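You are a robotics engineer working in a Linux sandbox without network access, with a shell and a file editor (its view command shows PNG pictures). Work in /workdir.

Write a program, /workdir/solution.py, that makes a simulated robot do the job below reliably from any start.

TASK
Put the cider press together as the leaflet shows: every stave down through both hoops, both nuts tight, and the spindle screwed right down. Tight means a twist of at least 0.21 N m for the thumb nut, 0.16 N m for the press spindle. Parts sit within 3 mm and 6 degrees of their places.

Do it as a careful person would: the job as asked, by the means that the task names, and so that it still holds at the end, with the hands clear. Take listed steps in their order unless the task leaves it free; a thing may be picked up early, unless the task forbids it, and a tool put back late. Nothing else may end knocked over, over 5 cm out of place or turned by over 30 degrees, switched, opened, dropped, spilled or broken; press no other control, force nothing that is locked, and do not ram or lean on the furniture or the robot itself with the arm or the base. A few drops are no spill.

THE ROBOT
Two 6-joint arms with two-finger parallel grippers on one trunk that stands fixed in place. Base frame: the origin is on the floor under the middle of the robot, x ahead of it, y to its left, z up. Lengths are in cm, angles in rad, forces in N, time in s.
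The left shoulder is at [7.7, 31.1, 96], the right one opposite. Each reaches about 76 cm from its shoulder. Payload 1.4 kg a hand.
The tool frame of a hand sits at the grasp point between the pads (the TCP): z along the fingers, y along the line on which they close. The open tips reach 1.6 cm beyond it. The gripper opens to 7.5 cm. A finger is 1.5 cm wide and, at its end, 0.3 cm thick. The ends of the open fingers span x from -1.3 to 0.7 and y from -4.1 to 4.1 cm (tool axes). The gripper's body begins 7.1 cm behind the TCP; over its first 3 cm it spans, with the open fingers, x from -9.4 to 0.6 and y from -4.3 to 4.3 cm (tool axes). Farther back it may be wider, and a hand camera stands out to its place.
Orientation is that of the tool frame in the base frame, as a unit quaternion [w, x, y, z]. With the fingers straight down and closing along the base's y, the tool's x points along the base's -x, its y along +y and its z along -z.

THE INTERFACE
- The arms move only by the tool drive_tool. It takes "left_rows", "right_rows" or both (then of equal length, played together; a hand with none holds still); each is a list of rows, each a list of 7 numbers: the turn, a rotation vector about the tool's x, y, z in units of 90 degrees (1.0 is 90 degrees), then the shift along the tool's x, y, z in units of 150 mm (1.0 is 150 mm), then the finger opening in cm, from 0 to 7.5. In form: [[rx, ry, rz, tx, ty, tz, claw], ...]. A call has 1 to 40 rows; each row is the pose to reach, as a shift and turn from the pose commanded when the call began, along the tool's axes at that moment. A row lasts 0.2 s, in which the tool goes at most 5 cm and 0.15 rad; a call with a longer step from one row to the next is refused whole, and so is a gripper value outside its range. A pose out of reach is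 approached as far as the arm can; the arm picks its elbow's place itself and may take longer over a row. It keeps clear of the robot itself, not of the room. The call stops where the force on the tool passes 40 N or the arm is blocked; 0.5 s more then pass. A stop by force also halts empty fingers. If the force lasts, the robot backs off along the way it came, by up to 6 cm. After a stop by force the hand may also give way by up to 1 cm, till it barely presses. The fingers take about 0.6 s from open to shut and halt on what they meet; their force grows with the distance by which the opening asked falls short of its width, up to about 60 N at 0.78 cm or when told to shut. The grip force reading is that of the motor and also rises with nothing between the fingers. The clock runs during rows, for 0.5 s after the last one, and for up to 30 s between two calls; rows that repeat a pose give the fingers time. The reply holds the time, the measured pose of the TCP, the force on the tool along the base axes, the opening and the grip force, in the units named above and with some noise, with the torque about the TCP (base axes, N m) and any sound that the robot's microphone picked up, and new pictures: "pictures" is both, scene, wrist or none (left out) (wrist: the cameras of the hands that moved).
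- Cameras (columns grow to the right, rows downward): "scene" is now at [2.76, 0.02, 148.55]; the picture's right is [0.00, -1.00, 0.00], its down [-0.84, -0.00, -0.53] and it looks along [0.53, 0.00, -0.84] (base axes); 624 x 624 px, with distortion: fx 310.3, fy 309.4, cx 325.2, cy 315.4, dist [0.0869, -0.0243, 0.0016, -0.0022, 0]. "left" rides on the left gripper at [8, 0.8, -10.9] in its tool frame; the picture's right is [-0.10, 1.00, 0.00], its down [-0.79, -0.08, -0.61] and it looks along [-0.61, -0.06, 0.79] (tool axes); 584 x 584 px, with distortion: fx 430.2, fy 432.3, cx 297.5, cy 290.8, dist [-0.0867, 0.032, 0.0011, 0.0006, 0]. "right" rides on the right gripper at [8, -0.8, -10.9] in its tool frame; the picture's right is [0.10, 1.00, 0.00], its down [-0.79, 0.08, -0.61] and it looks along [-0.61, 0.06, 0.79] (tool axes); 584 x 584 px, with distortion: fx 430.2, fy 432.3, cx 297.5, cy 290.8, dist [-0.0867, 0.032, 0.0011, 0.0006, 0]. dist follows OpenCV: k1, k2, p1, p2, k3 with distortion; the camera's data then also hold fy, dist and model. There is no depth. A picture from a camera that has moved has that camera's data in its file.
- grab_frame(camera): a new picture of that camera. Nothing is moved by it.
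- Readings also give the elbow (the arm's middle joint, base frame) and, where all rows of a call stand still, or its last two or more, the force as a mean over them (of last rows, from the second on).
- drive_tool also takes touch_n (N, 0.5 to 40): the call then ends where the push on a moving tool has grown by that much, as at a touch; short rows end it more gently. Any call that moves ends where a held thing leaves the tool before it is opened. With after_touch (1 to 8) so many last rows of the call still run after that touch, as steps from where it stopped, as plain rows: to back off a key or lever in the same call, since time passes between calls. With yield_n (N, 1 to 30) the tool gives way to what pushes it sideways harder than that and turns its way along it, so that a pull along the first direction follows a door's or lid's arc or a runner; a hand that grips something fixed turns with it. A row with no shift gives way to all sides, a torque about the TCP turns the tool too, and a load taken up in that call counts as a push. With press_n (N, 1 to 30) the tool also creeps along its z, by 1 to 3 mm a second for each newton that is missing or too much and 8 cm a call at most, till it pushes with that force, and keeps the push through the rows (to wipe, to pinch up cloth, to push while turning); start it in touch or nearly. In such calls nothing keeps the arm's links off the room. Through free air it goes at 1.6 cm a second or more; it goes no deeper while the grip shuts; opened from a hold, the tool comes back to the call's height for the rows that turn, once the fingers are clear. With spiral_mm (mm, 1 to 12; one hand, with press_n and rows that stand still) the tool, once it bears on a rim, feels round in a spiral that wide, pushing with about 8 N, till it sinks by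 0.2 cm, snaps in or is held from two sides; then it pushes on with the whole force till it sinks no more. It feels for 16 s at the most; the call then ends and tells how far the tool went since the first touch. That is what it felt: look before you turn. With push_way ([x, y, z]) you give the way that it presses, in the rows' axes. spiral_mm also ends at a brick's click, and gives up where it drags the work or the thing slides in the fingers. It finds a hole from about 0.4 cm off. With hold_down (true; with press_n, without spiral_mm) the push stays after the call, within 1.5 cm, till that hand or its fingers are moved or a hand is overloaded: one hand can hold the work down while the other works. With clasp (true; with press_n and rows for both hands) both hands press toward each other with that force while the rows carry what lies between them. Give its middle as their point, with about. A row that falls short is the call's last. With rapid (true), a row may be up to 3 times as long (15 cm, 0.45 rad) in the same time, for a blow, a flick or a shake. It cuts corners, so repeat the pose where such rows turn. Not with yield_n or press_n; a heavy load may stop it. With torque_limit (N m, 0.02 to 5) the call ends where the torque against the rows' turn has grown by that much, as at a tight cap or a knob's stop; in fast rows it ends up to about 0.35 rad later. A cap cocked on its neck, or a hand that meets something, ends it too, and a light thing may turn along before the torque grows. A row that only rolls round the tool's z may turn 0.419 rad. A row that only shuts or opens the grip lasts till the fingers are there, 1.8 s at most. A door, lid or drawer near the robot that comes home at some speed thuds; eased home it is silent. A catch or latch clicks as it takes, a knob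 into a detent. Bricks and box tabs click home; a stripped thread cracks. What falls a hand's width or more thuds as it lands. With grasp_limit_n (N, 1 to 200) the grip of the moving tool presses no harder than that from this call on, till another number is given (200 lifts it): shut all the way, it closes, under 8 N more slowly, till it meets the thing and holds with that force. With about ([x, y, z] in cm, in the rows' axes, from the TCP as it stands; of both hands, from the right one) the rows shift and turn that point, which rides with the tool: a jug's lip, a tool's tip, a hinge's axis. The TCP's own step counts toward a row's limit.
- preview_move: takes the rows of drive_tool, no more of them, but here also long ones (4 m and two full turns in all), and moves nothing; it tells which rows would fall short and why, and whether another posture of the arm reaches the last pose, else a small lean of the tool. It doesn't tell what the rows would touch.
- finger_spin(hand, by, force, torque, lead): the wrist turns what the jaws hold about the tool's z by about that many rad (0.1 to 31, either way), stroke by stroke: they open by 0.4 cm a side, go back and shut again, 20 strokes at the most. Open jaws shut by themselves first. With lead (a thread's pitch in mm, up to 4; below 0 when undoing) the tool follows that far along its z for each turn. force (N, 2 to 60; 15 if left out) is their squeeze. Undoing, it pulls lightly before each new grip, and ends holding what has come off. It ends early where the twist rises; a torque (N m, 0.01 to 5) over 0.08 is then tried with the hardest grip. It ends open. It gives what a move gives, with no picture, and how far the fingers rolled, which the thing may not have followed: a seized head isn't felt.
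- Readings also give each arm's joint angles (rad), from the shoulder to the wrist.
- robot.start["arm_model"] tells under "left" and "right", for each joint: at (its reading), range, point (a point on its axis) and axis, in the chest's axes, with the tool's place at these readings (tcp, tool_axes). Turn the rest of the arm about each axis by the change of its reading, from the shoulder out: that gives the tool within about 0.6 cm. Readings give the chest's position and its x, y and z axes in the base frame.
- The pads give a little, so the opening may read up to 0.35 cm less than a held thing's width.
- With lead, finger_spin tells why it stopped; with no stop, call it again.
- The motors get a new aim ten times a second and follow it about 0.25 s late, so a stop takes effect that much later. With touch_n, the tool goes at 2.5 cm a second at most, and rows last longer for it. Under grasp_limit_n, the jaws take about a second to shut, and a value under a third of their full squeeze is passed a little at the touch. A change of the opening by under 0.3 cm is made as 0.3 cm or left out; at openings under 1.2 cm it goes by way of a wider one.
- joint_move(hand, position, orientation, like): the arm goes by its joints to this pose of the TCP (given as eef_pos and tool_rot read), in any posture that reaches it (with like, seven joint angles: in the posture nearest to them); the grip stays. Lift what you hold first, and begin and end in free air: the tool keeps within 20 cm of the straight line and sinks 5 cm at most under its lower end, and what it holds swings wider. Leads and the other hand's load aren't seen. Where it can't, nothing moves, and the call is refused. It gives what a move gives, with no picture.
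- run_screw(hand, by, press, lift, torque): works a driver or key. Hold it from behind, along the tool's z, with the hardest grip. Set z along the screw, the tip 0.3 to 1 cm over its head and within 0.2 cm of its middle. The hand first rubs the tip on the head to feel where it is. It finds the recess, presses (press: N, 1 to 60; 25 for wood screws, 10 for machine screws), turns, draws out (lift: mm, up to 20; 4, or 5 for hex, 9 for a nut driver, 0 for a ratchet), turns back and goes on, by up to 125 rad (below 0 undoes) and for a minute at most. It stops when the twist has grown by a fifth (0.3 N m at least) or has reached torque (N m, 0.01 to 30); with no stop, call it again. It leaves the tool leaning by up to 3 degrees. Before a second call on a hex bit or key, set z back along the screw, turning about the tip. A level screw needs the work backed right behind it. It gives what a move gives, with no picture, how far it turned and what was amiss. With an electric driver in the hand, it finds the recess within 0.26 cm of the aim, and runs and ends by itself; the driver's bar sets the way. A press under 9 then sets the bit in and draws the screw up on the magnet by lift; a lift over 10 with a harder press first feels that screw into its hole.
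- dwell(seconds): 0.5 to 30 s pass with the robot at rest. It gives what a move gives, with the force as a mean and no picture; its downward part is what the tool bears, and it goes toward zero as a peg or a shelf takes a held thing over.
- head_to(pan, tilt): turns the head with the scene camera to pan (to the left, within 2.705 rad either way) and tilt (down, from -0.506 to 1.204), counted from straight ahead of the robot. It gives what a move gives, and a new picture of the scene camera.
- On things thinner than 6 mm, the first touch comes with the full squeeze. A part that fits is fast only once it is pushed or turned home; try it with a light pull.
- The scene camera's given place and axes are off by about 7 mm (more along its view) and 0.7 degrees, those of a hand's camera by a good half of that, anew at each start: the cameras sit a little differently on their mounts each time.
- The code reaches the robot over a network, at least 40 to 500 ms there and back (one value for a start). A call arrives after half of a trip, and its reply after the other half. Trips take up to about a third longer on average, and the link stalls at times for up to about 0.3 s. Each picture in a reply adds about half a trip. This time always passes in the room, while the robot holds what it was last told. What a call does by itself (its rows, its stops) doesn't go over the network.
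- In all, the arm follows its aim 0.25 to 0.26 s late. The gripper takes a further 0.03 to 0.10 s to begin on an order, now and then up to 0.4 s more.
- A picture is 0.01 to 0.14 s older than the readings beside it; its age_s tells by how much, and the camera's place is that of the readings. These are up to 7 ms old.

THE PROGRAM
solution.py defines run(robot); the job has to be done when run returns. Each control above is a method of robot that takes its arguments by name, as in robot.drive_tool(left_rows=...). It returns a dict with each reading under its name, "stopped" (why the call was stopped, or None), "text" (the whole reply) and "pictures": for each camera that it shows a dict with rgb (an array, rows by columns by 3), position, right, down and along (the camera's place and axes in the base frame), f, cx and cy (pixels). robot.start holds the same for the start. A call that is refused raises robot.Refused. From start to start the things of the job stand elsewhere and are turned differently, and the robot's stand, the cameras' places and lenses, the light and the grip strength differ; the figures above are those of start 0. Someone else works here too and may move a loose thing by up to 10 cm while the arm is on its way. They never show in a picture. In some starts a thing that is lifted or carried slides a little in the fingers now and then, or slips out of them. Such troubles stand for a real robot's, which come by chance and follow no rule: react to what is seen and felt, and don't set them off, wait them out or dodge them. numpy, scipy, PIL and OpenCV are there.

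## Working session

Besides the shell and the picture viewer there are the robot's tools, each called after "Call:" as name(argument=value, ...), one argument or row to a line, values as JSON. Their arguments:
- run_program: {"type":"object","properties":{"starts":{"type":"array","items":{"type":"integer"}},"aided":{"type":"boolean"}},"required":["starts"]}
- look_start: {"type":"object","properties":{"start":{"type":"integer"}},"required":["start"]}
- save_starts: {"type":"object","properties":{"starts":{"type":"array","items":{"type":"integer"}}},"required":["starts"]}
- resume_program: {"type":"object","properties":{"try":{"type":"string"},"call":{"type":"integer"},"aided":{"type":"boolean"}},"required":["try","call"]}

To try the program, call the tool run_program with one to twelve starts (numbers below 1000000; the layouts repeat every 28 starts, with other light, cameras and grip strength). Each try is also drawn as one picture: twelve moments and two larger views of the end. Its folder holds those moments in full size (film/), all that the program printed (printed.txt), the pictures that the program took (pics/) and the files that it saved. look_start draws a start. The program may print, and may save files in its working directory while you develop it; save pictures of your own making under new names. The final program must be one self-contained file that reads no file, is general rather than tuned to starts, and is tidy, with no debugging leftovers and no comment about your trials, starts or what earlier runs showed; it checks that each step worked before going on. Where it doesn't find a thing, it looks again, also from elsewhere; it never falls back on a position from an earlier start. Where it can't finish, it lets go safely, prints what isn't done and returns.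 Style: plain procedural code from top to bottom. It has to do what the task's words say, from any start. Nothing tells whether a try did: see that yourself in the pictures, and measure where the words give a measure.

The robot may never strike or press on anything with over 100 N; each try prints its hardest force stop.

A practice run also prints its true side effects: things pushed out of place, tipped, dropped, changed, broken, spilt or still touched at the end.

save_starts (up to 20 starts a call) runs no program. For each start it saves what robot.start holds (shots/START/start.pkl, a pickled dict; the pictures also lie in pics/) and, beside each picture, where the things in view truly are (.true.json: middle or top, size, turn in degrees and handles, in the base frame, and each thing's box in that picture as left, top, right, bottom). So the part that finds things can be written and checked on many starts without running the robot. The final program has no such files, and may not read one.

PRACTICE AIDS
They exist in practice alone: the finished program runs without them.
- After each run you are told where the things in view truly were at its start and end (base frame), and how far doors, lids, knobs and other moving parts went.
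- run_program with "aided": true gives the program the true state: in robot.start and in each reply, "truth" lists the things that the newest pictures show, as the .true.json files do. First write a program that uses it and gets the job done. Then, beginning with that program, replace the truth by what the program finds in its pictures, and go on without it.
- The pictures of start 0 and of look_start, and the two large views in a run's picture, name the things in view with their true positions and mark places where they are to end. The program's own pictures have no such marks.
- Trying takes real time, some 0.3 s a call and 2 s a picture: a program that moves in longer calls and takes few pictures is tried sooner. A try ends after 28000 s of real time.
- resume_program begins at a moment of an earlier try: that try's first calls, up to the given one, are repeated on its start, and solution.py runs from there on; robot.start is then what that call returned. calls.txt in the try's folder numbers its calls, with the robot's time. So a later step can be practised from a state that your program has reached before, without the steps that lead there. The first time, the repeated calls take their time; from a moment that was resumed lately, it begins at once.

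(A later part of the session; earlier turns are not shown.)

```bash
cd /workdir && cat p/03_edges.py p/04_belief.py
```

```text
# ---------------------------------------------------------------- fitting solids to the edges in pictures

def camera(name, picture):
    rgb = picture['rgb'].astype(np.float32) * NOW['gains'][name]
    planes = np.dstack([rgb.mean(2), rgb[..., 0] - rgb[..., 1], rgb[..., 2] - rgb[..., 1]])
    u, _, v = np.linalg.svd(np.array([picture['right'], picture['down'], picture['along']]).T)
    return dict(name=name, rgb=rgb, planes=cv2.GaussianBlur(planes, (0, 0), .7), size=np.array(rgb.shape[1::-1]),
                f=np.array([picture['f'], picture.get('fy', picture['f'])]), c=np.array([picture['cx'], picture['cy']]),
                dist=picture.get('dist', np.zeros(5)), given=pose(u @ v, picture['position']))


def to_pixel(cam, xy):
    k1, k2, p1, p2, k3 = cam['dist']
    x, y = xy[..., 0], xy[..., 1]
    r = np.minimum(x * x + y * y, 3)
    g = 1 + r * (k1 + r * (k2 + r * k3))
    bent = [x * g + 2 * p1 * x * y + p2 * (r + 2 * x * x), y * g + p1 * (r + 2 * y * y) + 2 * p2 * x * y]
    return np.stack(bent, -1) * cam['f'] + cam['c']


def flat(T, points):
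    """Points as seen by an ideal camera of focal length 1 at T."""
    P = (points - T[:3, 3]) @ T[:3, :3]
    return P[..., :2] / np.maximum(P[..., 2:], 1e-3)


def stage(T, bodies):
    """All solids of the bodies [(model, pose)] in the frame of a camera at T."""
    points, planes, owner = [], [], []
    for k, (m, B) in enumerate(bodies):
        D = inv(T) @ B
        n = m['planes'][:, :3] @ D[:3, :3].T
        points.append(carried(D, m['points']))
        planes.append(np.c_[n, m['planes'][:, 3] - n @ D[:3, 3]])
        owner += [k] * len(m['paint'])
    npoints, nplanes, paint = (np.concatenate([m[key] for m, _ in bodies]) for key in ('npoints', 'nplanes', 'paint'))
    P, at = np.vstack(points), np.cumsum(npoints) - npoints
    xy = P[:, :2] / np.maximum(P[:, 2:], 1e-2)
    low, high = np.minimum.reduceat(xy, at), np.maximum.reduceat(xy, at)
    low[np.maximum.reduceat(P[:, 2], at) < .5] = 1e9
    return dict(points=points, planes=np.vstack(planes), nplanes=nplanes, first=np.cumsum(nplanes) - nplanes,
                low=low, high=high, paint=paint, owner=np.array(owner))


def cast(st, xy):
    """Depth, solid (-1: none) and face normal that the rays through xy meet first."""
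    depth, which, normal = np.full(len(xy), 1e4), np.full(len(xy), -1), np.zeros((len(xy), 3))
    x, y = xy[:, :1], xy[:, 1:]
    ray, solid = np.nonzero((x > st['low'][:, 0]) & (x < st['high'][:, 0]) & (y > st['low'][:, 1]) & (y < st['high'][:, 1]))
    if len(ray):
        n = st['nplanes'][solid]
        at = np.cumsum(n) - n
        index = np.arange(n.sum()) + np.repeat(st['first'][solid] - at, n)
        way, plane = xy[np.repeat(ray, n)], st['planes'][index]
        slope = plane[:, 0] * way[:, 0] + plane[:, 1] * way[:, 1] + plane[:, 2]
        t = -plane[:, 3] / np.where(slope == 0, 1e-12, slope)
        entries = np.where(slope < 0, t, -1e9)
        enter, leave = np.maximum.reduceat(entries, at), np.minimum.reduceat(np.where(slope < 0, 1e9, t), at)
        face = np.maximum.reduceat(np.where(entries == np.repeat(enter, n), index, 0), at)
        hit = np.flatnonzero((enter < leave) & (enter > .5))
        hit = hit[np.argsort(-enter[hit])]
        depth[ray[hit]], which[ray[hit]], normal[ray[hit]] = enter[hit], solid[hit], st['planes'][face[hit], :3]
    return depth, which, normal


def outline(cam, T, bodies, count, gap):
    """Points, gap pixels apart, on the visible edges of the first count bodies."""
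    st, f, found = stage(T, bodies), cam['f'][0], []
    for k, (m, B) in enumerate(bodies[:count]):
        A, E = st['points'][k][m['ends'].T]
        front = np.einsum('ekj,ej->ek', m['normals'], (inv(B) @ T)[:3, 3] - m['points'][m['ends'][:, 0]]) > 0
        sharp = np.einsum('ej,ej->e', m['normals'][:, 0], m['normals'][:, 1]) < .85
        e = np.flatnonzero(((front[:, 0] != front[:, 1]) | (front[:, 0] & sharp)) & (A[:, 2] > 2) & (E[:, 2] > 2))
        n = np.minimum(norm(A[e, :2] / A[e, 2:] - E[e, :2] / E[e, 2:]) * f / gap + (e * .618) % 1, 150).astype(int)
        along = (np.arange(n.sum()) - np.repeat(np.cumsum(n) - n, n) + .5) / np.repeat(n, n)
        e = np.repeat(e, n)
        found.append((A[e] + along[:, None] * (E[e] - A[e]), E[e] - A[e], np.full(len(e), k)))
    P, way, body = (np.concatenate(a) for a in zip(*found))
    uv = to_pixel(cam, P[:, :2] / P[:, 2:])
    P, way, body, uv = (a[((uv > 4) & (uv < cam['size'] - 5)).all(1)] for a in (P, way, body, uv))
    xy = P[:, :2] / P[:, 2:]
    tangent = unit(way[:, :2] - xy * way[:, 2:])
    n = tangent[:, ::-1] * [-1, 1]
    depth, which, normal = (np.array(np.split(a, 2)) for a in cast(st, np.vstack([xy - n * .9 / f, xy + n * .9 / f])))
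    paint = np.where(which >= 0, st['paint'][which], GREEN)
    tol = .12 + P[:, 2] * 4 / f
    own = (which >= 0) & (st['owner'][which] == body) & (depth < P[:, 2] + 4 * tol)
    shows = ((normal[0] * normal[1]).sum(1) < .88) | (np.abs(depth[0] - depth[1]) > 2.5 * tol) | (paint[0] != paint[1])
    keep = (depth.min(0) > P[:, 2] - tol) & own.any(0) & shows
    gain = norm(to_pixel(cam, xy + n / f) - uv) * f / P[:, 2]
    out = dict(point=carried(T, P), uv=uv, n=unit(to_pixel(cam, xy + tangent / f) - uv)[:, ::-1] * [-1, 1], body=body,
               paint=paint.T, slope=np.c_[n, -(n * xy).sum(1)] * gain[:, None] @ T[:3, :3].T)
    return {key: value[keep] for key, value in out.items()}


def edge_peaks(cam, edge, reach):
    """Across each outline point, pixel by pixel: how much like the expected edge a peak there is, and its exact offset."""
    t = np.arange(-reach - 2, reach + 3.)
    across = edge['uv'][:, None] + t[:, None] * edge['n'][:, None]
    aside = edge['n'][:, None, ::-1] * [1, -1]
    taps = [cv2.remap(cam['planes'], (across + k * aside).astype(np.float32), None, cv2.INTER_LINEAR,
                      borderMode=cv2.BORDER_REPLICATE) for k in (-1.5, 0, 1.5)]
    line, weight = sum(taps) / 3, np.array([1, 1.3, .8], np.float32)
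    step = (line[:, 2:] - line[:, :-2]) / 2 * weight
    size, lengthwise = norm(step), norm((taps[2] - taps[0])[:, 1:-1] / 3 * weight)
    a, b = PAINT[edge['paint'].T]
    most, least = np.maximum(a[:, 3], b[:, 3]), np.minimum(a[:, 3], b[:, 3])
    trust = np.c_[np.minimum(most, 2 * least + .2 * (most == 1)), np.ones((len(a), 2))]
    want, step = (b - a)[:, :3] * trust * weight, step * trust[:, None]
    agree = np.einsum('itk,ik->it', step, unit(want)) / np.sqrt(norm(step) ** 2 + 1)
    sure = np.clip(norm(want) / 80, 0, 1)[:, None]
    strength = size / (cv2.blur(line[..., 0], (9, 1))[:, 1:-1] + 60) * 210
    score = strength / (strength + 7) * np.clip(1 - sure * (.9 - agree), 0, 1)
    score = score * size ** 2 / (size ** 2 + 4 * lengthwise ** 2 + 1e-6)
    left, mid, right = size[:, :-2], size[:, 1:-1], size[:, 2:]
    peak = (mid > left) & (mid >= right) & (strength[:, 1:-1] > 1.8)
    offset = t[2:-2] + np.where(peak, .5 * (left - right) / np.minimum(left - 2 * mid + right, -1e-6), 0)
    return np.where(peak, score[:, 1:-1], 0), offset


def pull_table(score, offset, sigma):
    """For each whole-pixel offset: where the best peak within about sigma is, and its worth."""
    k, n = int(np.ceil(2.5 * sigma)), score.shape[1]
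    t = np.arange(n) - (n - 1) / 2
    best, worth, target = np.zeros(score.shape), np.zeros(score.shape), np.tile(t, (len(score), 1))
    score, offset = (np.pad(a, ((0, 0), (k, k))) for a in (score, offset))
    for j in range(2 * k + 1):
        s, o = score[:, j:j + n], offset[:, j:j + n]
        value = s * np.exp(-.5 * ((o - t) / sigma) ** 2)
        better = value > best
        best, worth, target = np.where(better, value, best), np.where(better, s, worth), np.where(better, o, target)
    return target, worth


def pulls(table, shift, sigma):
    """How far and how strongly the picture pulls at outline points that have been shifted."""
    target, worth = table
    n = target.shape[1]
    i = np.clip(np.rint(shift + (n - 1) / 2).astype(int), 0, n - 1) + np.arange(len(target)) * n
    rest = target.ravel()[i] - shift
    return rest, worth.ravel()[i] * np.exp(-.5 * (rest / sigma) ** 2)


def lever(edge, about):
    return np.c_[edge['slope'], np.cross(edge['point'] - about, edge['slope'])]


def match(cams, bodies, rest, L, least=0.):
    """Moves cameras and bodies till the bodies' edges fit the pictures.

    Their twists (cameras first) are L @ u, for u of unit variance; rest(cam, T) gives all else that may hide them.
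    Returns u, what the pictures tell about u, and for each body its number of outline points and their mean worth.
    Bodies whose worth stays below least have no say in the result.
    """
    u, spread, count = np.zeros(L.shape[1]), 1., len(bodies)
    for sweep in range(4):
        d = (L @ u).reshape(-1, 6)
        placed = [(m, twisted(T, d[len(cams) + k])) for k, (m, T) in enumerate(bodies)]
        origins, edges, rows = np.array([T[:3, 3] for _, T in placed]), [], []
        for i, cam in enumerate(cams):
            T = twisted(cam['T'], d[i])
            edge = outline(cam, T, placed + rest(cam, T), count, cam['f'][0] / (60 if sweep == 0 else 90))
            J = np.zeros((len(edge['uv']), len(d), 6))
            J[:, i] = -lever(edge, T[:3, 3])
            J[np.arange(len(J)), len(cams) + edge['body']] = lever(edge, origins[edge['body']])
            edges.append(edge)
            rows.append(J.reshape(-1, d.size) @ L)
        J, body = np.vstack(rows), np.concatenate([edge['body'] for edge in edges])
        if len(J) < 6:
            return u, np.zeros((len(u), len(u))), np.zeros(count), np.zeros(count)
        wide = spread * max(np.percentile(norm(J[body == k]), 80) for k in np.unique(body))
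        search = sweep < 2 and wide > 1
        reach = int(np.clip(2.5 * wide + 4, 5, 70)) if search else 5
        peaks = [edge_peaks(cam, edge, reach) for cam, edge in zip(cams, edges) if len(edge['uv'])]
        score, offset = (np.vstack(a) for a in zip(*peaks))
        tries = int(np.clip(12 * wide, 30, 200)) if search else 0
        U = np.vstack([0 * u, RANDOM.normal(size=(tries, len(u))) * spread * RANDOM.uniform(.3, 1.2, (tries, 1))])
        for sigma in [s for s in (8, 4) if search and s < 1.2 * wide] + [2] * (sweep < 3) + [1]:
            table, noise = pull_table(score, offset, sigma), (2. * sigma) ** 2
            if len(U) > 1:
                gain = np.linalg.inv(.4 * J.T @ J / noise + np.eye(len(u)))
                for _ in range(6):
                    r, w = pulls(table, U @ J.T, sigma)
                    U = U + ((w * r) @ J / noise - u - U) @ gain
                worth = pulls(table, U @ J.T, sigma)[1].sum(1) / 4 - norm(u + U) ** 2 / 2
                U = U[np.argsort(-worth)[:max(len(U) // 2, 8) if sigma > 1 else 1]]
            for _ in range(5 * (len(U) == 1)):
                r, w = pulls(table, J @ U[0], sigma)
                U = U + np.linalg.solve((J.T * w) @ J / noise + np.eye(len(u)), J.T @ (w * r) / noise - u - U[0])
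        u, spread = u + U[0], min(1., max(.2, 3 / max(wide, 1e-6)))
    r, w = pulls(table, J @ U[0], 1)
    trace_match(cams, edges, w, J @ U[0])
    points = np.bincount(body, minlength=count)
    worth = np.bincount(body, w, count) / np.maximum(points, 1)
    weighted = J.T * w * (worth >= least)[body] / 4
    return u + np.linalg.solve(weighted @ J + np.eye(len(u)), weighted @ r - u), weighted @ J, points, worth


# ---------------------------------------------------------------- what is believed about arms, cameras and things

# An arm's errors: of its base, its joints' zeros, their give under weight, the load, the tool, a rest that wanders,
# a shift of the tool that comes about through the joints, and the log of the most that a joint adds for that shift.
BASE, ZEROS, GIVE, LOAD, TOOL, WANDER, SHIFT, MOST = np.split(np.arange(33), [6, 12, 16, 17, 23, 29, 32])
AT = {'left': np.arange(33), 'right': 33 + np.arange(33), 'scene': 66 + np.arange(6)}
STATE = np.zeros(72)
COV = np.zeros((72 + 6 * 24,) * 2)
THINGS = []
PIVOT = pose(p=[45, 0, 80])
WANDERS = np.repeat([.075, .0025], 3)
MOUNT = {hand: pose(turn(EY, -.6595) @ turn(UP, np.pi / 2), [8, .8 * SIDE[hand], -11]) for hand in HANDS}
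for _hand in HANDS:
    MOUNT[_hand][:3, :3] = turn(UP, .0977 * SIDE[_hand]) @ MOUNT[_hand][:3, :3]


def spread(shift, angle, lift=None, lean=None):
    """Covariance of a twist; lift and lean, where given, hold for the height and for turns about level axes."""
    lift, lean = shift if lift is None else lift, angle if lean is None else lean
    return np.diag([shift, shift, lift, lean, lean, angle]) ** 2


def begin(robot):
    NOW.update(robot=robot, command={}, opening={}, calm={}, reading={}, walls=[], ghosts=[], table=None, green=False, tint={},
               gains=dict.fromkeys(AT, np.ones(3, np.float32)))
    THINGS.clear()
    COV[:], STATE[:] = 0, 0
    bases = np.r_[AT['left'][BASE], AT['right'][BASE]]
    COV[np.ix_(bases, bases)] = np.kron(np.ones((2, 2)), spread(.6, .009))
    COV[np.ix_(AT['scene'], AT['scene'])] = spread(.7, .012)
    for hand in HANDS:
        STATE[AT[hand][np.r_[BASE[4], GIVE, SHIFT, MOST]]] = -.015, .0006, .002, .008, .02, .3, 0, .5, np.log(.16)
        L = np.diag(np.r_[[.2] * 3, [.004] * 3, [.012] * 3, .06, .04, .05, .001, .004, .005, .008, 0,
                          [.08] * 3, [.004] * 3, WANDERS, .35, .4, .3, .25])
        # The shift undoes most of what the wrist's zeros do to the tool's place.
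        L[SHIFT] += np.array([[24.6, 0, 0], [0, 9, -5], [-3.2, 0, 0]]) @ L[ZEROS[3:]]
        COV[np.ix_(AT[hand], AT[hand])] += L @ L.T
    take_readings(robot.start)
    for hand in HANDS:
        NOW['command'][hand], NOW['opening'][hand], NOW['calm'][hand] = NOW['reading'][hand], 7.5, 0


def take_readings(reply):
    NOW['reply'] = reply
    for hand in HANDS:
        T = pose(Rotation.from_quat(np.roll(reply[hand + '_tool_rot'], -1)).as_matrix(), reply[hand + '_eef_pos'])
        way = twist_to(NOW['reading'].get(hand, T), T)
        fade(hand, np.exp(-norm(way[:3]) / 12 - norm(way[3:]) / .8))
        NOW['reading'][hand] = T


def fade(hand, share):
    """Keeps only a share of what is known about an arm's wandering error."""
    at = AT[hand][WANDER]
    STATE[at] *= share
    COV[at] *= share
    COV[:, at] *= share
    COV[at, at] += (1 - share ** 2) * WANDERS ** 2


def width(hand):
    return NOW['reply'][hand + '_gripper_width']


def droop(hand, q, x):
    """How far the joints truly are from the readings q."""
    links = chain(hand, np.maximum(q, [-9, -9, .3, -9, -9, -9]))
    nudge = np.linalg.solve(joint_slopes(*links), np.broadcast_to(np.r_[x[SHIFT], 0, 0, 0], q.shape)[..., None])[..., 0]
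    nudge /= (1 + (np.abs(nudge).max(-1, keepdims=True) / np.exp(x[MOST])) ** 8) ** (1 / 8)
    return x[ZEROS] + nudge + np.insert(x[GIVE] * weight_torques(*links, x[LOAD][0]), [0, 4], 0, -1)


def tool(hand, x=None):
    """Where the tool truly is."""
    x = STATE[AT[hand]] if x is None else x
    q = inverse(hand, NOW['reading'][hand])
    T = twisted(PIVOT, x[BASE]) @ inv(PIVOT) @ forward(hand, q + droop(hand, q, x)) @ twisted(np.eye(4), x[TOOL])
    return twisted(T, x[WANDER])


def angles_for(hand, T, rounds=5):
    """The joint readings at which the tool truly is at T."""
    x = STATE[AT[hand]]
    q = bare = inverse(hand, PIVOT @ inv(twisted(PIVOT, x[BASE])) @ twisted(T, -x[WANDER]) @ inv(twisted(np.eye(4), x[TOOL])))
    for _ in range(rounds):
        q = bare - droop(hand, q, x)
    return q


def ease(hand, T):
    return slack(angles_for(hand, T, 2))


def tool_slopes(hand, point):
    """How the twist, about point, of what rides on a tool depends on the state."""
    x, H = STATE[AT[hand]], np.zeros((6, len(COV)))
    T = tool(hand)
    H[:, AT[hand]] = twist_at(T[:3, 3], point) @ np.transpose([twist_to(T, tool(hand, x + e)) for e in 1e-4 * np.eye(len(x))]) / 1e-4
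    return H


def new_thing(kind, T=np.eye(4), on=None):
    THINGS.append(dict(kind=kind, at=len(STATE) + 6 * len(THINGS) + np.arange(6), T=T, on=on, hand=None, seat=None,
                       lost=True, was=None, checked=False, tries=0))
    return THINGS[-1]


def settle_thing(thing, T, cov, on=None, hand=None):
    """Believes a thing to be at T, forgetting all else about it. One that is on another shares that one's errors;
    for one in a hand, T is in the tool's frame."""
    at = thing['at']
    COV[at], COV[:, at] = 0, 0
    if on:
        M = twist_at(on['T'][:3, 3], T[:3, 3])
        COV[at] = M @ COV[on['at']]
        COV[:, at] = COV[:, on['at']] @ M.T
    thing.update(T=T, on=on, hand=hand, lost=False)
    M = twist_at(pivot(thing), T[:3, 3])
    COV[np.ix_(at, at)] += M @ cov @ M.T


def pivot(thing):
    """The point about which a thing is likely to turn: the grip if it is held, else its middle."""
    return UP if thing['hand'] else carried(thing['T'], [MODEL[thing['kind']]['middle']])[0]


def of_kind(kind):
    return [thing for thing in THINGS if thing['kind'] == kind]


def with_riders(thing):
    return [thing] + [rider for other in THINGS if other['on'] is thing for rider in with_riders(other)]


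def base_of(thing):
    return base_of(thing['on']) if thing['on'] else thing


def press():
    return with_riders(of_kind('pan')[0])


def held(hand):
    return next((thing for thing in THINGS if thing['hand'] == hand), None)


def where(thing):
    return tool(thing['hand']) @ thing['T'] if thing['hand'] else thing['T']


def doubt(thing, cov):
    """Allows for a thing having moved, together with all that is on it."""
    M = np.zeros((len(COV), 6))
    for other in with_riders(thing):
        M[other['at']] = twist_at(pivot(thing), other['T'][:3, 3])
    COV[:] += M @ cov @ M.T


def thing_slopes(thing):
    hand = thing['hand']
    H = tool_slopes(hand, where(thing)[:3, 3]) if hand else np.zeros((6, len(COV)))
    H[:, thing['at']] = both(tool(hand)[:3, :3]) if hand else np.eye(6)
    if thing['kind'] in ROUND:
        axis = where(thing)[:3, 2]
        H[3:] -= np.outer(axis, axis) @ H[3:]
    return H


def camera_pose(cam):
    if cam['name'] == 'scene':
        return cam['given'] @ twisted(np.eye(4), STATE[AT['scene']])
    return tool(cam['name']) @ MOUNT[cam['name']]


def camera_slopes(cam):
    if cam['name'] != 'scene':
        return tool_slopes(cam['name'], cam['T'][:3, 3])
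    H = np.zeros((6, len(COV)))
    H[:, AT['scene']] = both(cam['T'][:3, :3])
    return H


def snap(name):
    cam = camera(name, NOW['robot'].grab_frame(camera=name)['pictures'][name])
    cam['T'] = camera_pose(cam)
    return cam


def hand_bodies(hand, T):
    jaws = {s: T @ pose(p=s * EY * width(hand) / 2) for s in (-1, 1)}
    return [(part[s], jaws[s]) for part in (FINGER, KNUCKLE) for s in (-1, 1)] + [(PALM, T)]


def arm_bodies(hand):
    T = tool(hand)
    points, wrist, _ = chain(hand, inverse(hand, T))
    ways = unit(np.diff(points[:3], axis=0))
    links = [pose(np.c_[np.cross(wrist[:, 1], way), wrist[:, 1], way], start) for start, way in zip(points, ways)]
    return hand_bodies(hand, T) + [(RIG[hand], T), (MODEL['wrist'], pose(wrist, points[3]))] + [(MODEL['link'], link) for link in links]


def bodies_of(things):
    return [(MODEL[thing['kind']], where(thing)) for thing in things]


def others_than(group):
    return [thing for thing in THINGS if not thing['lost'] and not any(thing is member for member in group)]


def lose(thing):
    for other in with_riders(thing):
        other['lost'] = True
    thing.update(was=(thing['T'], thing['on']), on=None, seat=None)


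def lost_things():
    return [thing for thing in THINGS if thing['lost'] and not thing['on']]


def set_load(hand, mass):
    at = AT[hand][LOAD]
    COV[at], COV[:, at] = 0, 0
    STATE[at], COV[at, at] = mass, (mass / 2) ** 2


def check_loads():
    """Breaks off the work if a part has slipped out of a hand; that part is then lost somewhere below it."""
    for hand in HANDS:
        thing = held(hand)
        if thing and NOW['opening'][hand] == 0 and width(hand) < thing['across'] - .6:
            low = carried(where(thing), SKIN[thing['kind']])[:, 2].min()
            settle_thing(thing, raised(where(thing), TABLE - low), spread(1., .1))
            lose(thing)
            set_load(hand, 0.)
            trace('SLIPPED', thing['kind'], thing['T'][:3, 3], low - TABLE, width(hand))
            raise InterruptedError('the ' + thing['kind'] + ' has slipped out')


def fits(things, least):
    """Tells whether some things, taken together, fitted the pictures in which they were last looked for."""
    points = [thing['points'] for thing in things]
    return sum(points) >= 10 and np.average([thing['worth'] for thing in things], weights=points) >= least


def see(cams, teams, company=()):
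    """Fits teams [(things, least worth)], and some company, to fresh pictures, and believes the result if each team fits.

    Each thing's 'points' and 'worth' then tell how much of its outline showed and how well that fitted.
    """
    group = list({id(thing): thing for things, _ in [*teams, (company, 0)] for thing in things}.values())
    for cam in cams:
        cam['T'] = camera_pose(cam)
    H = np.vstack([camera_slopes(cam) for cam in cams] + [thing_slopes(thing) for thing in group])
    blur = np.tile([.015, .015, .015, .0008, .0008, .0008], len(cams) + len(group))
    values, vectors = np.linalg.eigh(H @ COV @ H.T + np.diag(blur ** 2))
    still, arms = bodies_of(others_than(group)), {hand: arm_bodies(hand) for hand in HANDS}

    def rest(cam, T):
        if cam['name'] == 'scene':
            return still + arms['left'] + arms['right']
        return still + arms[OTHER[cam['name']]] + hand_bodies(cam['name'], T @ inv(MOUNT[cam['name']]))

    crisp = np.array([CRISP.get(thing['kind'], 1) for thing in group])
    u, told, points, worth = match(cams, bodies_of(group), rest, vectors * np.sqrt(values), .26 * crisp)
    worth /= crisp
    for thing, n, w in zip(group, points, worth):
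        thing.update(points=n, worth=w)
    trace_see(cams, group, points, worth, u)
    if not all(fits(*team) for team in teams):
        return False
    K = COV @ H.T @ (vectors / np.sqrt(values))
    change = K @ u
    COV[:] -= K @ (np.eye(len(u)) - np.linalg.inv(np.eye(len(u)) + told)) @ K.T
    COV[:] = (COV + COV.T) / 2
    STATE[:] += change[:len(STATE)]
    for thing in THINGS:
        thing['T'] = twisted(thing['T'], change[thing['at']])
    trace_belief(group)
    return True


def see_anew(cams, doubts, teams, company=()):
    """Like see, but allows for things having moved by [(thing, covariance)]."""
    before = COV.copy()
    for thing, cov in doubts:
        doubt(thing, cov)
    seen = see(cams, teams, company)
    if not seen:
        COV[:] = before
    return seen


def fit_mount(cams, start):
    """Finds how a hand's camera sits on its mount, from the open fingers in its pictures."""
    hand = cams[0]['name']
    bodies = hand_bodies(hand, np.eye(4))
    L = np.vstack([np.sqrt(spread(.35, .004))] * len(cams) + [np.zeros((12, 6))])
    u = match([dict(cam, T=start) for cam in cams], bodies[:2], lambda cam, T: bodies[2:], L)[0]
    MOUNT[hand] = twisted(start, L[:6] @ u)
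```

```bash
cd /workdir && cat p/05_moves.py p/06_find.py
```

```text
# ---------------------------------------------------------------- keeping clear

ARMS_APART = 5.


def standing(skip=()):
    """All that stands about, as [(prisms, pose)].

    A lost thing may be anywhere near its last place, and ghosts are what a plan has to leave room for.
    """
    things = [(BULK[thing['kind']], thing['T']) for thing in others_than(skip) if not thing['hand']]
    for thing in THINGS:
        if thing['lost'] and thing['was'] and not thing['on']:
            corners = carried(thing['T'], MODEL[thing['kind']]['points']) - pivot(thing)
            things.append((np.array([[0, 0, -30, corners[:, 2].max(), 0, 0, norm(corners[:, :2]).max() + 5, 99]]), pose(p=pivot(thing))))
    return things + NOW['walls'] + NOW['ghosts'] + [(BULK['trunk'], np.eye(4))]


def obstacles(skip=()):
    return prism_set(standing(skip))


def prism_set(placed):
    prisms = np.vstack([p for p, _ in placed])
    frames = np.array([T @ pose(p=[x, y, (bottom + top) / 2]) for p, T in placed for x, y, bottom, top in p[:, :4]])
    half = np.c_[prisms[:, 4:6] + prisms[:, 6:7], (prisms[:, 3] - prisms[:, 2]) / 2]
    return dict(prisms=prisms, frames=frames, half=half, extent=(np.abs(frames[:, :3, :3]) @ half[..., None])[..., 0])


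def gaps(points, radii, room, far=3.):
    """The gap between balls and the nearest prism of room, counted up to far."""
    P, r = points.reshape(-1, 3), np.broadcast_to(radii, points.shape[:-1]).ravel()
    gap = np.full(len(P), far)
    for prism, frame, half, extent in zip(room['prisms'], room['frames'], room['half'], room['extent']):
        near = np.flatnonzero(P[:, 2] - r < frame[2, 3] + extent[2] + far)
        near = near[(np.abs(P[near, :2] - frame[:2, 3]) < extent[:2] + far + r[near, None]).all(1)]
        if len(near):
            local = np.abs((P[near] - frame[:3, 3]) @ frame[:3, :3])
            out = local[:, :2] - prism[4:6]
            side = norm(np.maximum(out, 0)) + np.minimum(out.max(1), 0) - prism[6]
            out = np.c_[np.maximum(side, -side - prism[7]), local[:, 2] - half[2]]
            gap[near] = np.minimum(gap[near], norm(np.maximum(out, 0)) + np.minimum(out.max(1), 0) - r[near])
    return gap.reshape(points.shape[:-1])


def arm_balls(hand, T, opening):
    """Balls that fill hand, wrist and forearm with the tool at the poses T."""
    balls = BALLS[hand]
    points, wrist, _ = chain(hand, inverse(hand, T))
    own = balls[:, :3] + np.multiply.outer(opening, balls[:, 4:] * EY / 2)
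    joint = carried(pose(wrist, points[..., 3, :]), [[-6.3, 0, 0], [-3.5, 0, -6], [0, 0, -7.4]])
    forearm = points[..., 2:3, :] + (points[..., 1:2, :] - points[..., 2:3, :]) * np.linspace(.2, 1, 5)[:, None]
    return np.concatenate([carried(T, own), joint, forearm], -2), np.r_[balls[:, 3], 4, 3.3, 4, [4.2] * 5]


def clearance(hand, T, opening, room, cargo=None, partner=None):
    """The least gap that the arm, and points that it carries, keep with the tool at the poses T."""
    points, radii = arm_balls(hand, T, opening)
    if cargo is not None:
        points, radii = np.concatenate([points, carried(T, cargo)], -2), np.r_[radii, np.zeros(len(cargo))]
    gap = np.minimum(gaps(points, radii, room), points[..., 2] - radii - TABLE).min(-1)
    if partner is not None:
        theirs, sizes = partner
        coarse = (radii > .9) | (np.arange(len(radii)) % 4 == 0)
        points, radii = points[..., coarse, :], radii[coarse]
        apart = norm(points)[..., None] ** 2 + norm(theirs) ** 2 - 2 * points @ theirs.T
        gap = np.minimum(gap, (np.sqrt(np.maximum(apart, 0)) - radii[:, None] - sizes).min((-1, -2)) - ARMS_APART)
    return gap


def cargo_of(hand):
    thing = held(hand)
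    return carried(thing['T'], SKIN[thing['kind']]) if thing else None


def as_partner(hand, poses=None):
    """Balls that fill an arm where it is, or at each of some poses."""
    poses = tool(hand)[None] if poses is None else poses
    points, radii = arm_balls(hand, poses, width(hand))
    coarse = (radii > .9) | (np.arange(len(radii)) % 4 == 0)
    points, radii = points[:, coarse].reshape(-1, 3), np.tile(radii[coarse], len(poses))
    if held(hand):
        cargo = carried(poses, cargo_of(hand)).reshape(-1, 3)
        points, radii = np.vstack([points, cargo]), np.r_[radii, np.zeros(len(cargo))]
    return points, radii


def route(hand, goal, opening):
    """Tool poses between which the arm gets to goal by its joints without touching anything, or None."""
    start, room, cargo, partner = tool(hand), obstacles(), cargo_of(hand), as_partner(OTHER[hand])
    ends = np.array([start, goal])
    near_ends = np.minimum(clearance(hand, ends, opening, room, cargo, partner), 1.5) - .15
    vias = [raised(backed(T, back), up) for T in ends for back, up in ((0, 3), (0, 7), (0, 12), (0, 17), (5, 0), (5, 5), (10, 4), (7, 11))]
    middle = inverse(hand, ends)[:, 0]
    for count in (12, 60):
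        towards = RANDOM.uniform(middle.min() - .3, middle.max() + .3, count)
        places = SHOULDER[hand] + turn(UP, towards)[:, :, 0] * RANDOM.uniform(26, 56, (count, 1)) + UP * RANDOM.uniform(2, 20, (count, 1))
        extra = pose(leaning(towards + RANDOM.normal(0, .5, count), RANDOM.uniform(.5, 1.3, count)), places)
        nodes = np.concatenate([np.array(vias), extra])
        nodes = nodes[ease(hand, nodes) > .03]
        nodes = np.concatenate([ends, nodes[clearance(hand, nodes, opening, room, cargo, partner) > 1.5]])
        q = inverse(hand, nodes)
        cost = norm((q[:, None] - q) * [45, 35, 30, 22, 22, 22]) + 4
        free = set()
        while True:
            before = dijkstra(cost, indices=0, return_predecessors=True)[1]
            if before[1] < 0:
                break
            path = [1]
            while path[0]:
                path.insert(0, before[path[0]])
            for a, b in zip(path, path[1:]):
                if (a, b) not in free:
                    T = forward(hand, np.linspace(q[a], q[b], int(cost[a, b] / 1.5)))
                    away = norm(T[:, None, :3, 3] - ends[:, :3, 3])
                    if (clearance(hand, T, opening, room, cargo, partner) < np.minimum((near_ends + .2 * away).min(1), 1.5)).any():
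                        cost[a, b] = cost[b, a] = 0
                        break
                    free.add((a, b))
            else:
                return nodes[path]
    return None


# ---------------------------------------------------------------- moving

def paced(at, step, angle=.13):
    """Poses at(0..1), a row apart, that start and end gently."""
    for n in range(1, 400):
        speed = np.minimum(np.minimum(np.arange(n), np.arange(n)[::-1]) + 1, 3)
        T = at(np.r_[0, np.cumsum(speed) / speed.sum()])
        turns = norm(rotvec(T[1:, :3, :3] @ np.swapaxes(T[:-1, :3, :3], 1, 2)))
        if norm(np.diff(T[:, :3, 3], axis=0)).max() <= step and turns.max() <= angle:
            return list(T[1:])


def straight(A, B, step=1.5):
    return paced(lambda s: twisted(A, np.outer(s, twist_to(A, B))), step)


def rows_for(hand, commands, opening):
    D = inv(NOW['command'][hand]) @ commands
    return np.c_[rotvec(D[:, :3, :3]) / (np.pi / 2), D[:, :3, 3] / 15, np.full(len(D), opening)].tolist()


def play(commands, free=True, **options):
    """Plays commanded poses {hand: poses}. Returns why the robot stopped on the way, if it did."""
    for k in range(0, max(len(T) for T in commands.values()), 40):
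        rows = {hand + '_rows': rows_for(hand, T[k:k + 40], NOW['opening'][hand]) for hand, T in commands.items()}
        reply = NOW['robot'].drive_tool(**rows, **options)
        take_readings(reply)
        stopped = reply['stopped'] or next((key for key in reply if 'out of reach' in key), None)
        for hand, T in commands.items():
            last = T[k:k + 40][-1]
            NOW['calm'][hand] = 0 if stopped else NOW['calm'][hand] + free
            trust = 1 if stopped else free * max(1 / (NOW['calm'][hand] + 1), .12)
            NOW['command'][hand] = twisted(last, trust * twist_to(last, NOW['reading'][hand]))
        trace_play(commands, reply, stopped, options)
        check_loads()
        if stopped:
            return stopped
    return None


def small_steps(hand, commands, angle=.147):
    """Fills in commands wherever the step from the one before is too long for a row."""
    T = np.concatenate([NOW['command'][hand][None], commands])
    return np.array([row for A, B in zip(T, T[1:]) for row in paced(lambda s: twisted(A, np.outer(s, twist_to(A, B))), 4.8, angle)])


def commands_for(hand, poses, angle=.147):
    """The commands that truly bring the tool to poses."""
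    return small_steps(hand, forward(hand, angles_for(hand, np.array(poses))), angle)


def aimed(hand):
    """Where the tool would truly be if it were just where it was told to go."""
    return tool(hand) @ inv(NOW['reading'][hand]) @ NOW['command'][hand]


def glide(hand, goal, step=1.5, **options):
    """Moves the tool in a straight line."""
    return play({hand: commands_for(hand, straight(aimed(hand), goal, step) + [goal])}, **options)


def set_jaws(hand, opening, **options):
    NOW['opening'][hand] = opening
    return play({hand: np.array([NOW['command'][hand]] * 2)}, free=False, **options)


def withdraw(hand):
    """Takes the fingers away from what is between or beside them."""
    start, room = aimed(hand), obstacles()
    ways = np.array([backed(start, 4.5), raised(backed(start, 2.5), 2.5), raised(start, 4.5), backed(start, 3.)])
    steps = np.array([twisted(start, np.outer([.2, .4, .7, 1], twist_to(start, T))) for T in ways])
    gap = clearance(hand, steps, width(hand), room, partner=as_partner(OTHER[hand]))
    worth = np.minimum(gap.min(1), .25) * 4 + .2 * np.minimum(gap[:, -1], 1.5) + 200 * np.minimum(ease(hand, steps).min(1) - .02, 0)
    if ease(hand, ways[worth.argmax()]) > -.02:
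        glide(hand, ways[worth.argmax()], 1.)


def park_poses(hand):
    towards, out, high = grid(SIDE[hand] * np.array([.95, .6, .2, -.3]), [30, 25], [6, 12])
    return pose(leaning(towards, .45), SHOULDER[hand] + turn(UP, towards)[:, :, 0] * out[:, None] + UP * high[:, None])


def make_way(hand, partner):
    """Parks an arm if it is near balls that the other one is going to fill."""
    room, opening = obstacles(), width(hand)
    if clearance(hand, tool(hand), opening, room, partner=partner) >= min(clearance(hand, tool(hand), opening, room), 1.5):
        return
    poses = park_poses(hand)
    poses = poses[(ease(hand, poses) > .05) & (clearance(hand, poses, opening, room, partner=partner) > 1.5)]
    if not any(travel(hand, T, ask=False) for T in poses):
        raise RuntimeError('the arms are in each other\'s way')


def travel(hand, goal, opening=None, then=(), ask=True):
    """Takes the tool to goal round all obstacles, with room for the poses that it will then take. Tells whether it got there."""
    opening = NOW['opening'][hand] if opening is None else opening
    widest = width(hand) if held(hand) else max(opening, width(hand))
    if ease(hand, goal) < 0:
        return False
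    if not held(hand) and clearance(hand, tool(hand), widest, obstacles()) < .3:
        withdraw(hand)
    if ask:
        make_way(OTHER[hand], as_partner(hand, np.array([goal, *then])))
    path = route(hand, goal, widest)
    if path is None and ask and travel(OTHER[hand], park_poses(OTHER[hand])[0], ask=False):
        path = route(hand, goal, widest)
    if path is None:
        return False
    q = inverse(hand, path)
    poses = [T for a, b in zip(q, q[1:]) for T in paced(lambda s: forward(hand, a + np.outer(s, b - a)), 3.5 if held(hand) else 4.4)]
    NOW['opening'][hand] = opening
    commands = np.concatenate([NOW['command'][hand][None], commands_for(hand, poses + [goal])])
    if stopped := play({hand: commands[1:]}):
        reached = norm(commands[:, :3, 3] - NOW['reading'][hand][:3, 3]).argmin()
        play({hand: small_steps(hand, commands[:max(reached, 1)][:-6:-1])})
    return not stopped


def park():
    """Takes both hands up and aside."""
    for hand in HANDS:
        poses = park_poses(hand)
        if norm(twist_to(poses[0], tool(hand))) > 1:
            any(travel(hand, T, None if held(hand) else 7.5, ask=False) for T in poses)


# ---------------------------------------------------------------- finding things by their colours

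# For each paint, the ranges of log green, log red / green and log blue / green, taken against the table.
SHADES = np.array([[[-.36, .2], [-.1, .06], [-.06, .05]], [[-2, .3], [.55, 2], [-.3, .4]], [[-1, .35], [.17, .55], [-.4, -.02]],
                   [[-4, -.42], [-.1, .2], [-.08, .35]], [[-.9, .45], [.02, .22], [.07, .3]], [[-.8, .4], [-.05, .36], [-1.3, -.08]],
                   [[-1.3, -.2], [.2, .48], [-.25, .02]], [[-4, -.6], [-.1, 2], [-2, .4]], [[.02, 1], [.03, .3], [.05, .35]]])
TRUNK_GREY, TABLE_GREEN = (120, 120, 120), (158, 182, 148)
ZOOM = 260.
CELLS = np.array([[x, y, TABLE] for y in np.arange(-130, 130.) for x in np.arange(-40, 140.)]).reshape(260, 180, 3)
# The ways in which things can rest: turns from upright.
RESTS = dict(stave=[0 * EX, 1.57 * EX, 1.57 * EY], sleeve=[0 * EX, 1.57 * EX], nut=[0 * EX, 1.57 * EX, np.pi * EX],
             plunger=[0 * EX, 1.864 * EX], spindle=[1.57 * EX, 1.28 * EX, np.pi * EX], beam=[0 * EX, 1.57 * EX, 2.8 * EX], hoop=[0 * EX, np.pi * EX])


def balance(cam, points, colour):
    """Takes out a camera's colour cast from now on, by points that are mostly of a known colour."""
    xy = flat(camera_pose(cam), points)
    xy = xy[(np.abs(xy) < .95 * cam['size'] / cam['f'] / 2).all(1)]
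    if cam['name'] != 'scene':
        xy = xy[cast(stage(MOUNT[cam['name']], hand_bodies(cam['name'], np.eye(4))), xy)[1] < 0]
    if len(xy) > 200:
        columns, rows = np.clip(to_pixel(cam, xy), 0, cam['size'] - 1).astype(int).T
        gains = np.median(np.array(colour) / (cv2.blur(cam['rgb'], (3, 3))[rows, columns] + 3), 0)
        NOW['gains'][cam['name']] = NOW['gains'][cam['name']] * (gains / gains[1]).astype(np.float32)


def add_colours(cam):
    """Adds undistorted pictures of how much each pixel looks like each paint, and of where it shows nothing or the robot."""
    cam['T'] = camera_pose(cam)
    cam['mid'] = int(ZOOM * cam['size'][0] / cam['f'][0] / 1.9)
    axis = np.arange(-cam['mid'], cam['mid'] + 1) / ZOOM
    uv = to_pixel(cam, np.stack(np.meshgrid(axis, axis), -1)).astype(np.float32)
    r, g, b = cv2.split(np.log(cv2.remap(cv2.GaussianBlur(cam['rgb'], (0, 0), cam['f'][0] / 450), uv, None, cv2.INTER_LINEAR) + 5))
    shade = np.dstack([g, r - g, b - g])
    table = (g > 4.4) & (shade[..., 1:] < -.05).all(2)
    if table.sum() > 1500 or cam['name'] not in NOW['tint']:
        NOW['tint'][cam['name']] = np.median(shade[table], 0) if table.any() else np.array([5.2, -.12, -.17])
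    shade -= NOW['tint'][cam['name']]
    table = (table & (np.abs(shade) < [.5, .08, .08]).all(2)).astype(np.float32)[..., None]
    shade -= cv2.blur(shade * table, (45, 45)) / (cv2.blur(table, (45, 45))[..., None] + .02)
    cam['looks'] = np.array([np.clip(.5 + np.minimum(shade - low, high - shade) / [.2, .05, .05], 0, 1).prod(2)
                             for low, high in SHADES.transpose(0, 2, 1)], np.float32)
    cam['looks'][BRASS] = np.maximum(cam['looks'][BRASS], .6 * cam['looks'][WHITE])
    if cam['name'] == 'scene':
        robot = arm_bodies('left') + arm_bodies('right') + [(MODEL['trunk'], np.eye(4))]
    else:
        robot = hand_bodies(cam['name'], tool(cam['name'])) + arm_bodies(OTHER[cam['name']])
    cam['blind'] = np.pad(g[1:-1, 1:-1] < 1.7, 1, constant_values=True) | drawn(cam, robot, 6).any(0)


def pixels(cam, points):
    """Row and column of points in the undistorted picture."""
    xy = np.clip(np.rint(flat(cam['T'], points) * ZOOM + cam['mid']), 0, 2 * cam['mid']).astype(int)
    return xy[..., 1], xy[..., 0]


def drawn(cam, bodies, grow=0):
    """For each paint, the pixels of the undistorted picture that solids of that paint cover."""
    masks = np.zeros(cam['looks'].shape, np.uint8)
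    for m, T in bodies:
        for corners, paint in zip(m['corners'], m['paint']):
            xy = np.clip(flat(cam['T'], carried(T, corners)), -20, 20)
            if (np.abs(xy) < 20).all(1).sum() > 2:
                xy -= unit(xy - xy.mean(0)) * .6 / ZOOM
                cv2.fillConvexPoly(masks[paint], cv2.convexHull(((xy * ZOOM + cam['mid']) * 8).astype(np.int32)), 1, cv2.LINE_8, 3)
    return np.array([cv2.dilate(mask, np.ones((2 * grow + 1,) * 2)) for mask in masks]) if grow else masks


def map_table(cam):
    """Adds what a picture shows of the table to its outline, and walls off what lies beside and behind it."""
    add_colours(cam)
    # Looking at a layer below the top as well keeps the table's green rim from counting as top.
    at = pixels(cam, np.array([CELLS, CELLS - 3.5 * UP]))
    NOW['green'] = np.where(cam['blind'][at].any(0), NOW['green'], cam['looks'][GREEN][at].min(0) > .6)
    _, labels, stats, _ = cv2.connectedComponentsWithStats(cv2.erode(NOW['green'].astype(np.uint8), np.ones((3, 3))))
    top = (labels > 0) & (stats[labels, 4] > 35)
    if top.any():
        centre, size, angle = cv2.minAreaRect(CELLS[top][:, :2].astype(np.float32))
        towards = np.radians(angle + 90 * (size[0] > size[1]))
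        towards += np.pi * (np.cos(towards - heading(np.array(centre))) < 0)
        deep, wide = np.sort(size) / 2
        NOW['table'] = pose(turn(UP, towards), [*centre, TABLE]), np.array([deep, wide])
        shoulders = carried(inv(NOW['table'][0]), list(SHOULDER.values()))[:, 1]
        walls = [(deep + 15, 0, 10, 150)] + [(0, s * max(wide + 15, (s * shoulders).max() + 55), 150, 10) for s in (-1, 1)]
        NOW['walls'] = [(np.array([[x, y, -TABLE, 100, a, b, 0, 99] for x, y, a, b in walls]), NOW['table'][0])]


def inland(points):
    """How far points are inside the table's edges."""
    T, half = NOW['table']
    return (half - np.abs((points - T[:3, 3]) @ T[:3, :2])).min(-1)


def evidence(cam):
    """For each paint and pixel: up to 1 if it looks like that paint and no known thing accounts for it, and -1 if it is table."""
    T, half = NOW['table']
    top = carried(T, np.transpose(grid(*(np.linspace(-h, h, 30) for h in half - 1), [0])))
    region = np.zeros(cam['blind'].shape, np.uint8)
    cv2.fillConvexPoly(region, cv2.convexHull(np.transpose(pixels(cam, top)[::-1]).astype(np.int32)), 1)
    known = drawn(cam, bodies_of(others_than([])), 2)
    known[BROWN] = known[WOOD] = known[BROWN] | known[WOOD]
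    looks, green = cam['looks'], cam['looks'][GREEN]
    explained = np.maximum((looks * known).max(0), .4 * known.any(0))
    signs = np.maximum(np.maximum(looks, .3 * (1 - green)) - explained, 0) - green * (1 - explained)
    signs[:WHITE, region == 0] = 0
    signs[np.arange(len(signs)) != BLACK] *= 1 - known[WHITE]
    return signs * ~cam['blind']


def likeness(cam, bodies):
    """How well bodies account for the evidence, without leaving more of their colours around them."""
    masks, signs = drawn(cam, bodies), cam['signs']
    masks[[GREEN, HOLE]] = 0
    inside = masks.any(0)
    around = (cv2.dilate(inside.astype(np.uint8), np.ones((9, 9))) > cv2.dilate(inside.astype(np.uint8), np.ones((3, 3))))
    if not around.any():
        return 0.
    main = masks.sum((1, 2)).argmax()
    return np.where(masks[:, inside], signs[:, inside], -1).max(0).mean() - np.maximum(signs[main][around], 0).mean()


def floor_under(points):
    """The height of what a loose part would rest on at some points."""
    height = np.full(len(points), TABLE)
    for thing in others_than([]):
        if thing['kind'] in ('pan', 'rack'):
            _, _, _, top, a, b = BULK[thing['kind']][0, :6]
            height[(np.abs(carried(inv(thing['T']), points)[:, :2]) < [a, b]).all(1)] = TABLE + top
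    return height


def resting(kind, way, middles, yaws):
    """Poses of a thing that rests in one way on some points."""
    corners = MODEL[kind]['points'] @ rot(way).T
    base = (corners.min(0) + corners.max(0)) / 2 * [1, 1, 0] + corners[:, 2].min() * UP
    return pose(turn(UP, yaws), middles) @ pose(rot(way), -base)


def known_room():
    return prism_set([(BULK[thing['kind']], thing['T']) for thing in others_than([]) if not thing['hand']] + NOW['walls'])


def landing_spots(kind, propped):
    """The points on which a thing may rest freely, or those on which it may stand while it leans on another."""
    T, half = NOW['table']
    spots = carried(T, np.transpose(grid(*(np.arange(-h, h, .7 + .3 * propped) for h in half), [0])))
    spots = spots[from_arms(spots) < 90 + 20 * (kind == 'leaflet')]
    if propped:
        spots = np.concatenate([spots + high * UP for high in (0, FLOOR, 6, FLOOR + HOOP_TOP)])
        return spots[np.abs(gaps(spots + UP, 0., known_room(), 9.) + .5) < np.ptp(SKIN[kind], axis=0).max() / 2 + 1]
    spots[:, 2] = floor_under(spots) if kind in MASS else TABLE
    return spots


def guesses(cams, kind, bodies, ways, spots):
    """The likeliest poses of a thing, which with all that is on it is made up of bodies."""
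    solids = [(carried(T, corners), paint, area) for m, T in bodies for corners, paint, area in zip(m['corners'], m['paint'], m['areas'])]
    share = np.array([area * (paint not in (GREEN, HOLE)) for _, paint, area in solids])
    drawn_from = [solids[i] for i in np.searchsorted(np.cumsum(share) / share.sum(), np.arange(.005, 1, .01))]
    inner = np.array([RANDOM.dirichlet([1, 1, 1]) @ RANDOM.permutation(corners)[:3] for corners, _, _ in drawn_from])
    paints = np.array([paint for _, paint, _ in drawn_from])
    found = []
    for way in ways:
        points = carried(resting(kind, way, spots, 0.), inner[::2])
        backing = np.mean([np.maximum(cam['signs'][paints[::2], *pixels(cam, points)], 0).mean(1) for cam in cams], 0)
        near = spots[np.argsort(-backing)[:min(np.sum(backing > .08), 4000 // len(ways))]]
        yaws = [0.] if kind in ROUND and abs(rot(way)[2, 2]) > .99 else np.radians(np.arange(0, 360, 10))
        poses = np.array([resting(kind, way, near, yaw) for yaw in yaws])
        score = np.zeros(poses.shape[:2])
        for cam in cams:
            for i, some in enumerate(poses):
                rows, columns = pixels(cam, carried(some, inner))
                area = rows.var(1) * columns.var(1) - ((rows * columns).mean(1) - rows.mean(1) * columns.mean(1)) ** 2
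                score[i] += cam['signs'][paints, rows, columns].mean(1) * (np.abs(area) ** .25 * norm(near - cam['T'][:3, 3])) ** .7
        for _ in range(10 * (len(near) > 0)):
            i, j = np.unravel_index(score.argmax(), score.shape)
            found.append((score[i, j], poses[i, j]))
            score[np.ix_(np.abs(wrapped(np.subtract(yaws, yaws[i]))) < .6, norm(near - near[j]) < 3)] = -1
    found.sort(key=lambda item: -item[0])
    return [T for score, T in found[:12] if score > .5 * found[0][0]]


def framed(cam, kind, T):
    """Tells whether nearly all of a thing lies inside a picture."""
    uv = to_pixel(cam, flat(cam['T'], carried(T, SKIN[kind])))
    return ((uv > 8) & (uv < cam['size'] - 8)).all(1).mean() > (.3 if kind == 'leaflet' else .9)


def spot(thing, cams, any_way):
    """Searches pictures for a lost thing with all that is on it, and tells whether it was found.

    With any_way a part may have fallen over, or lean on something.
    """
    kind, group = thing['kind'], with_riders(thing)
    own = [(MODEL[other['kind']], inv(thing['T']) @ other['T']) for other in group]
    for cam in cams:
        cam['signs'] = evidence(cam)
    trace_views(thing, cams, any_way)
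    ways = RESTS.get(kind, [0 * EX])[:None if any_way else 1]
    starts = [(T, None, False) for T in guesses(cams, kind, own, ways, landing_spots(kind, False))]
    starts += [(raised(block['T'], .55), block, False) for block in of_kind('block') if kind == 'spindle' and not block['lost']]
    starts += [(*thing['was'], False)] if thing['was'] else []
    if any_way and kind in MASS:
        leans = [rotvec(turn(axis, angle) @ rot(way)) for way in ways for axis in (EX, EY) for angle in (-.6, -.25, .25, .6)]
        starts += [(T, None, True) for T in guesses(cams, kind, own, ways + leans, landing_spots(kind, True))]
        starts += [(*thing['was'], True)] if thing['was'] else []
    rest, room, best = bodies_of(others_than([])), known_room(), (.55, None, None, None)
    for start, on, propped in starts:
        bodies = [(m, start @ T) for m, T in own]
        middle, leeway = carried(start, [MODEL[kind]['middle']])[0], spread(.6, .12, *((.6, .12) if propped else (.1, .01)))
        L = np.vstack([np.zeros((6 * len(cams), 6))] + [twist_at(middle, T[:3, 3]) @ np.sqrt(leeway) for _, T in bodies])
        u, _, points, worth = match(cams, bodies, lambda cam, T: rest, L)
        T = twisted(start, L[6 * len(cams):][:6] @ u)
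        likes = [likeness(cam, [(m, T @ D) for m, D in own]) for cam in cams if framed(cam, kind, T)]
        like, edges = np.mean(likes or [0]), points @ worth / max(points.sum(), 1)
        outside = carried(T, SKIN[kind])
        gap = gaps(outside, 0., room).min()
        possible = not any_way or on or gap > -.8 and outside[:, 2].min() > TABLE - .6 and (gap < .8 or not propped)
        trace_spot(kind, T, like, edges, propped, gap, possible)
        score = like + edges - .1 * propped - .1 * (T[2, 2] < -.5)
        if possible and min(like, edges) > .2 and score > best[0]:
            best = score, T, on, propped
    _, T, on, propped = best
    if T is not None:
        for other, (_, D) in zip(group, own):
            if other is not thing:
                settle_thing(other, T @ D, spread(.06, .01, .02), other['on'])
            elif propped:
                settle_thing(thing, T, spread(.5, .08), on)
            else:
                settle_thing(thing, T, spread(.06, .01) if on else spread(1.5, .05, .1 * any_way, .03 * any_way), on)
        if norm(twist_to(cams[-1]['T'], camera_pose(cams[-1]))) < .5:
            see(cams[-1:], [], group + others_than(group))
        thing['checked'] = cams[-1]['name'] != 'scene'
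    return T is not None


def review(cam):
    """Checks what is believed against a fresh picture, and makes that picture ready to be searched."""
    known = [thing for thing in others_than([]) if not thing['hand']]
    fitted = known and see([cam], [(known, .25)])
    for base in known if cam['name'] != 'scene' else []:
        group = with_riders(base)
        if not base['on'] and base['kind'] != 'leaflet' and sum(thing['points'] for thing in group) >= 30 and not fits(group, .3):
            if see_anew([cam], [(base, spread(.8, .1, 0, 0))], [(group, .4)]):
                trace('moved', base['kind'])
                fitted = see([cam], [(known, .25)])
    for thing in known if fitted and cam['name'] != 'scene' else []:
        if not thing['lost'] and framed(cam, thing['kind'], thing['T']) and norm(thing['T'][:3, 3] - cam['T'][:3, 3]) < 60:
            thing['checked'] |= thing['points'] >= 20 and thing['worth'] > .3
            if thing['points'] >= 30 and thing['worth'] < (.08 if thing['on'] else .2) and not thing['seat'] and thing['kind'] != 'leaflet':
                trace('refuted', thing['kind'], thing['worth'], thing['points'])
                lose(thing)
    add_colours(cam)
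    return cam
```

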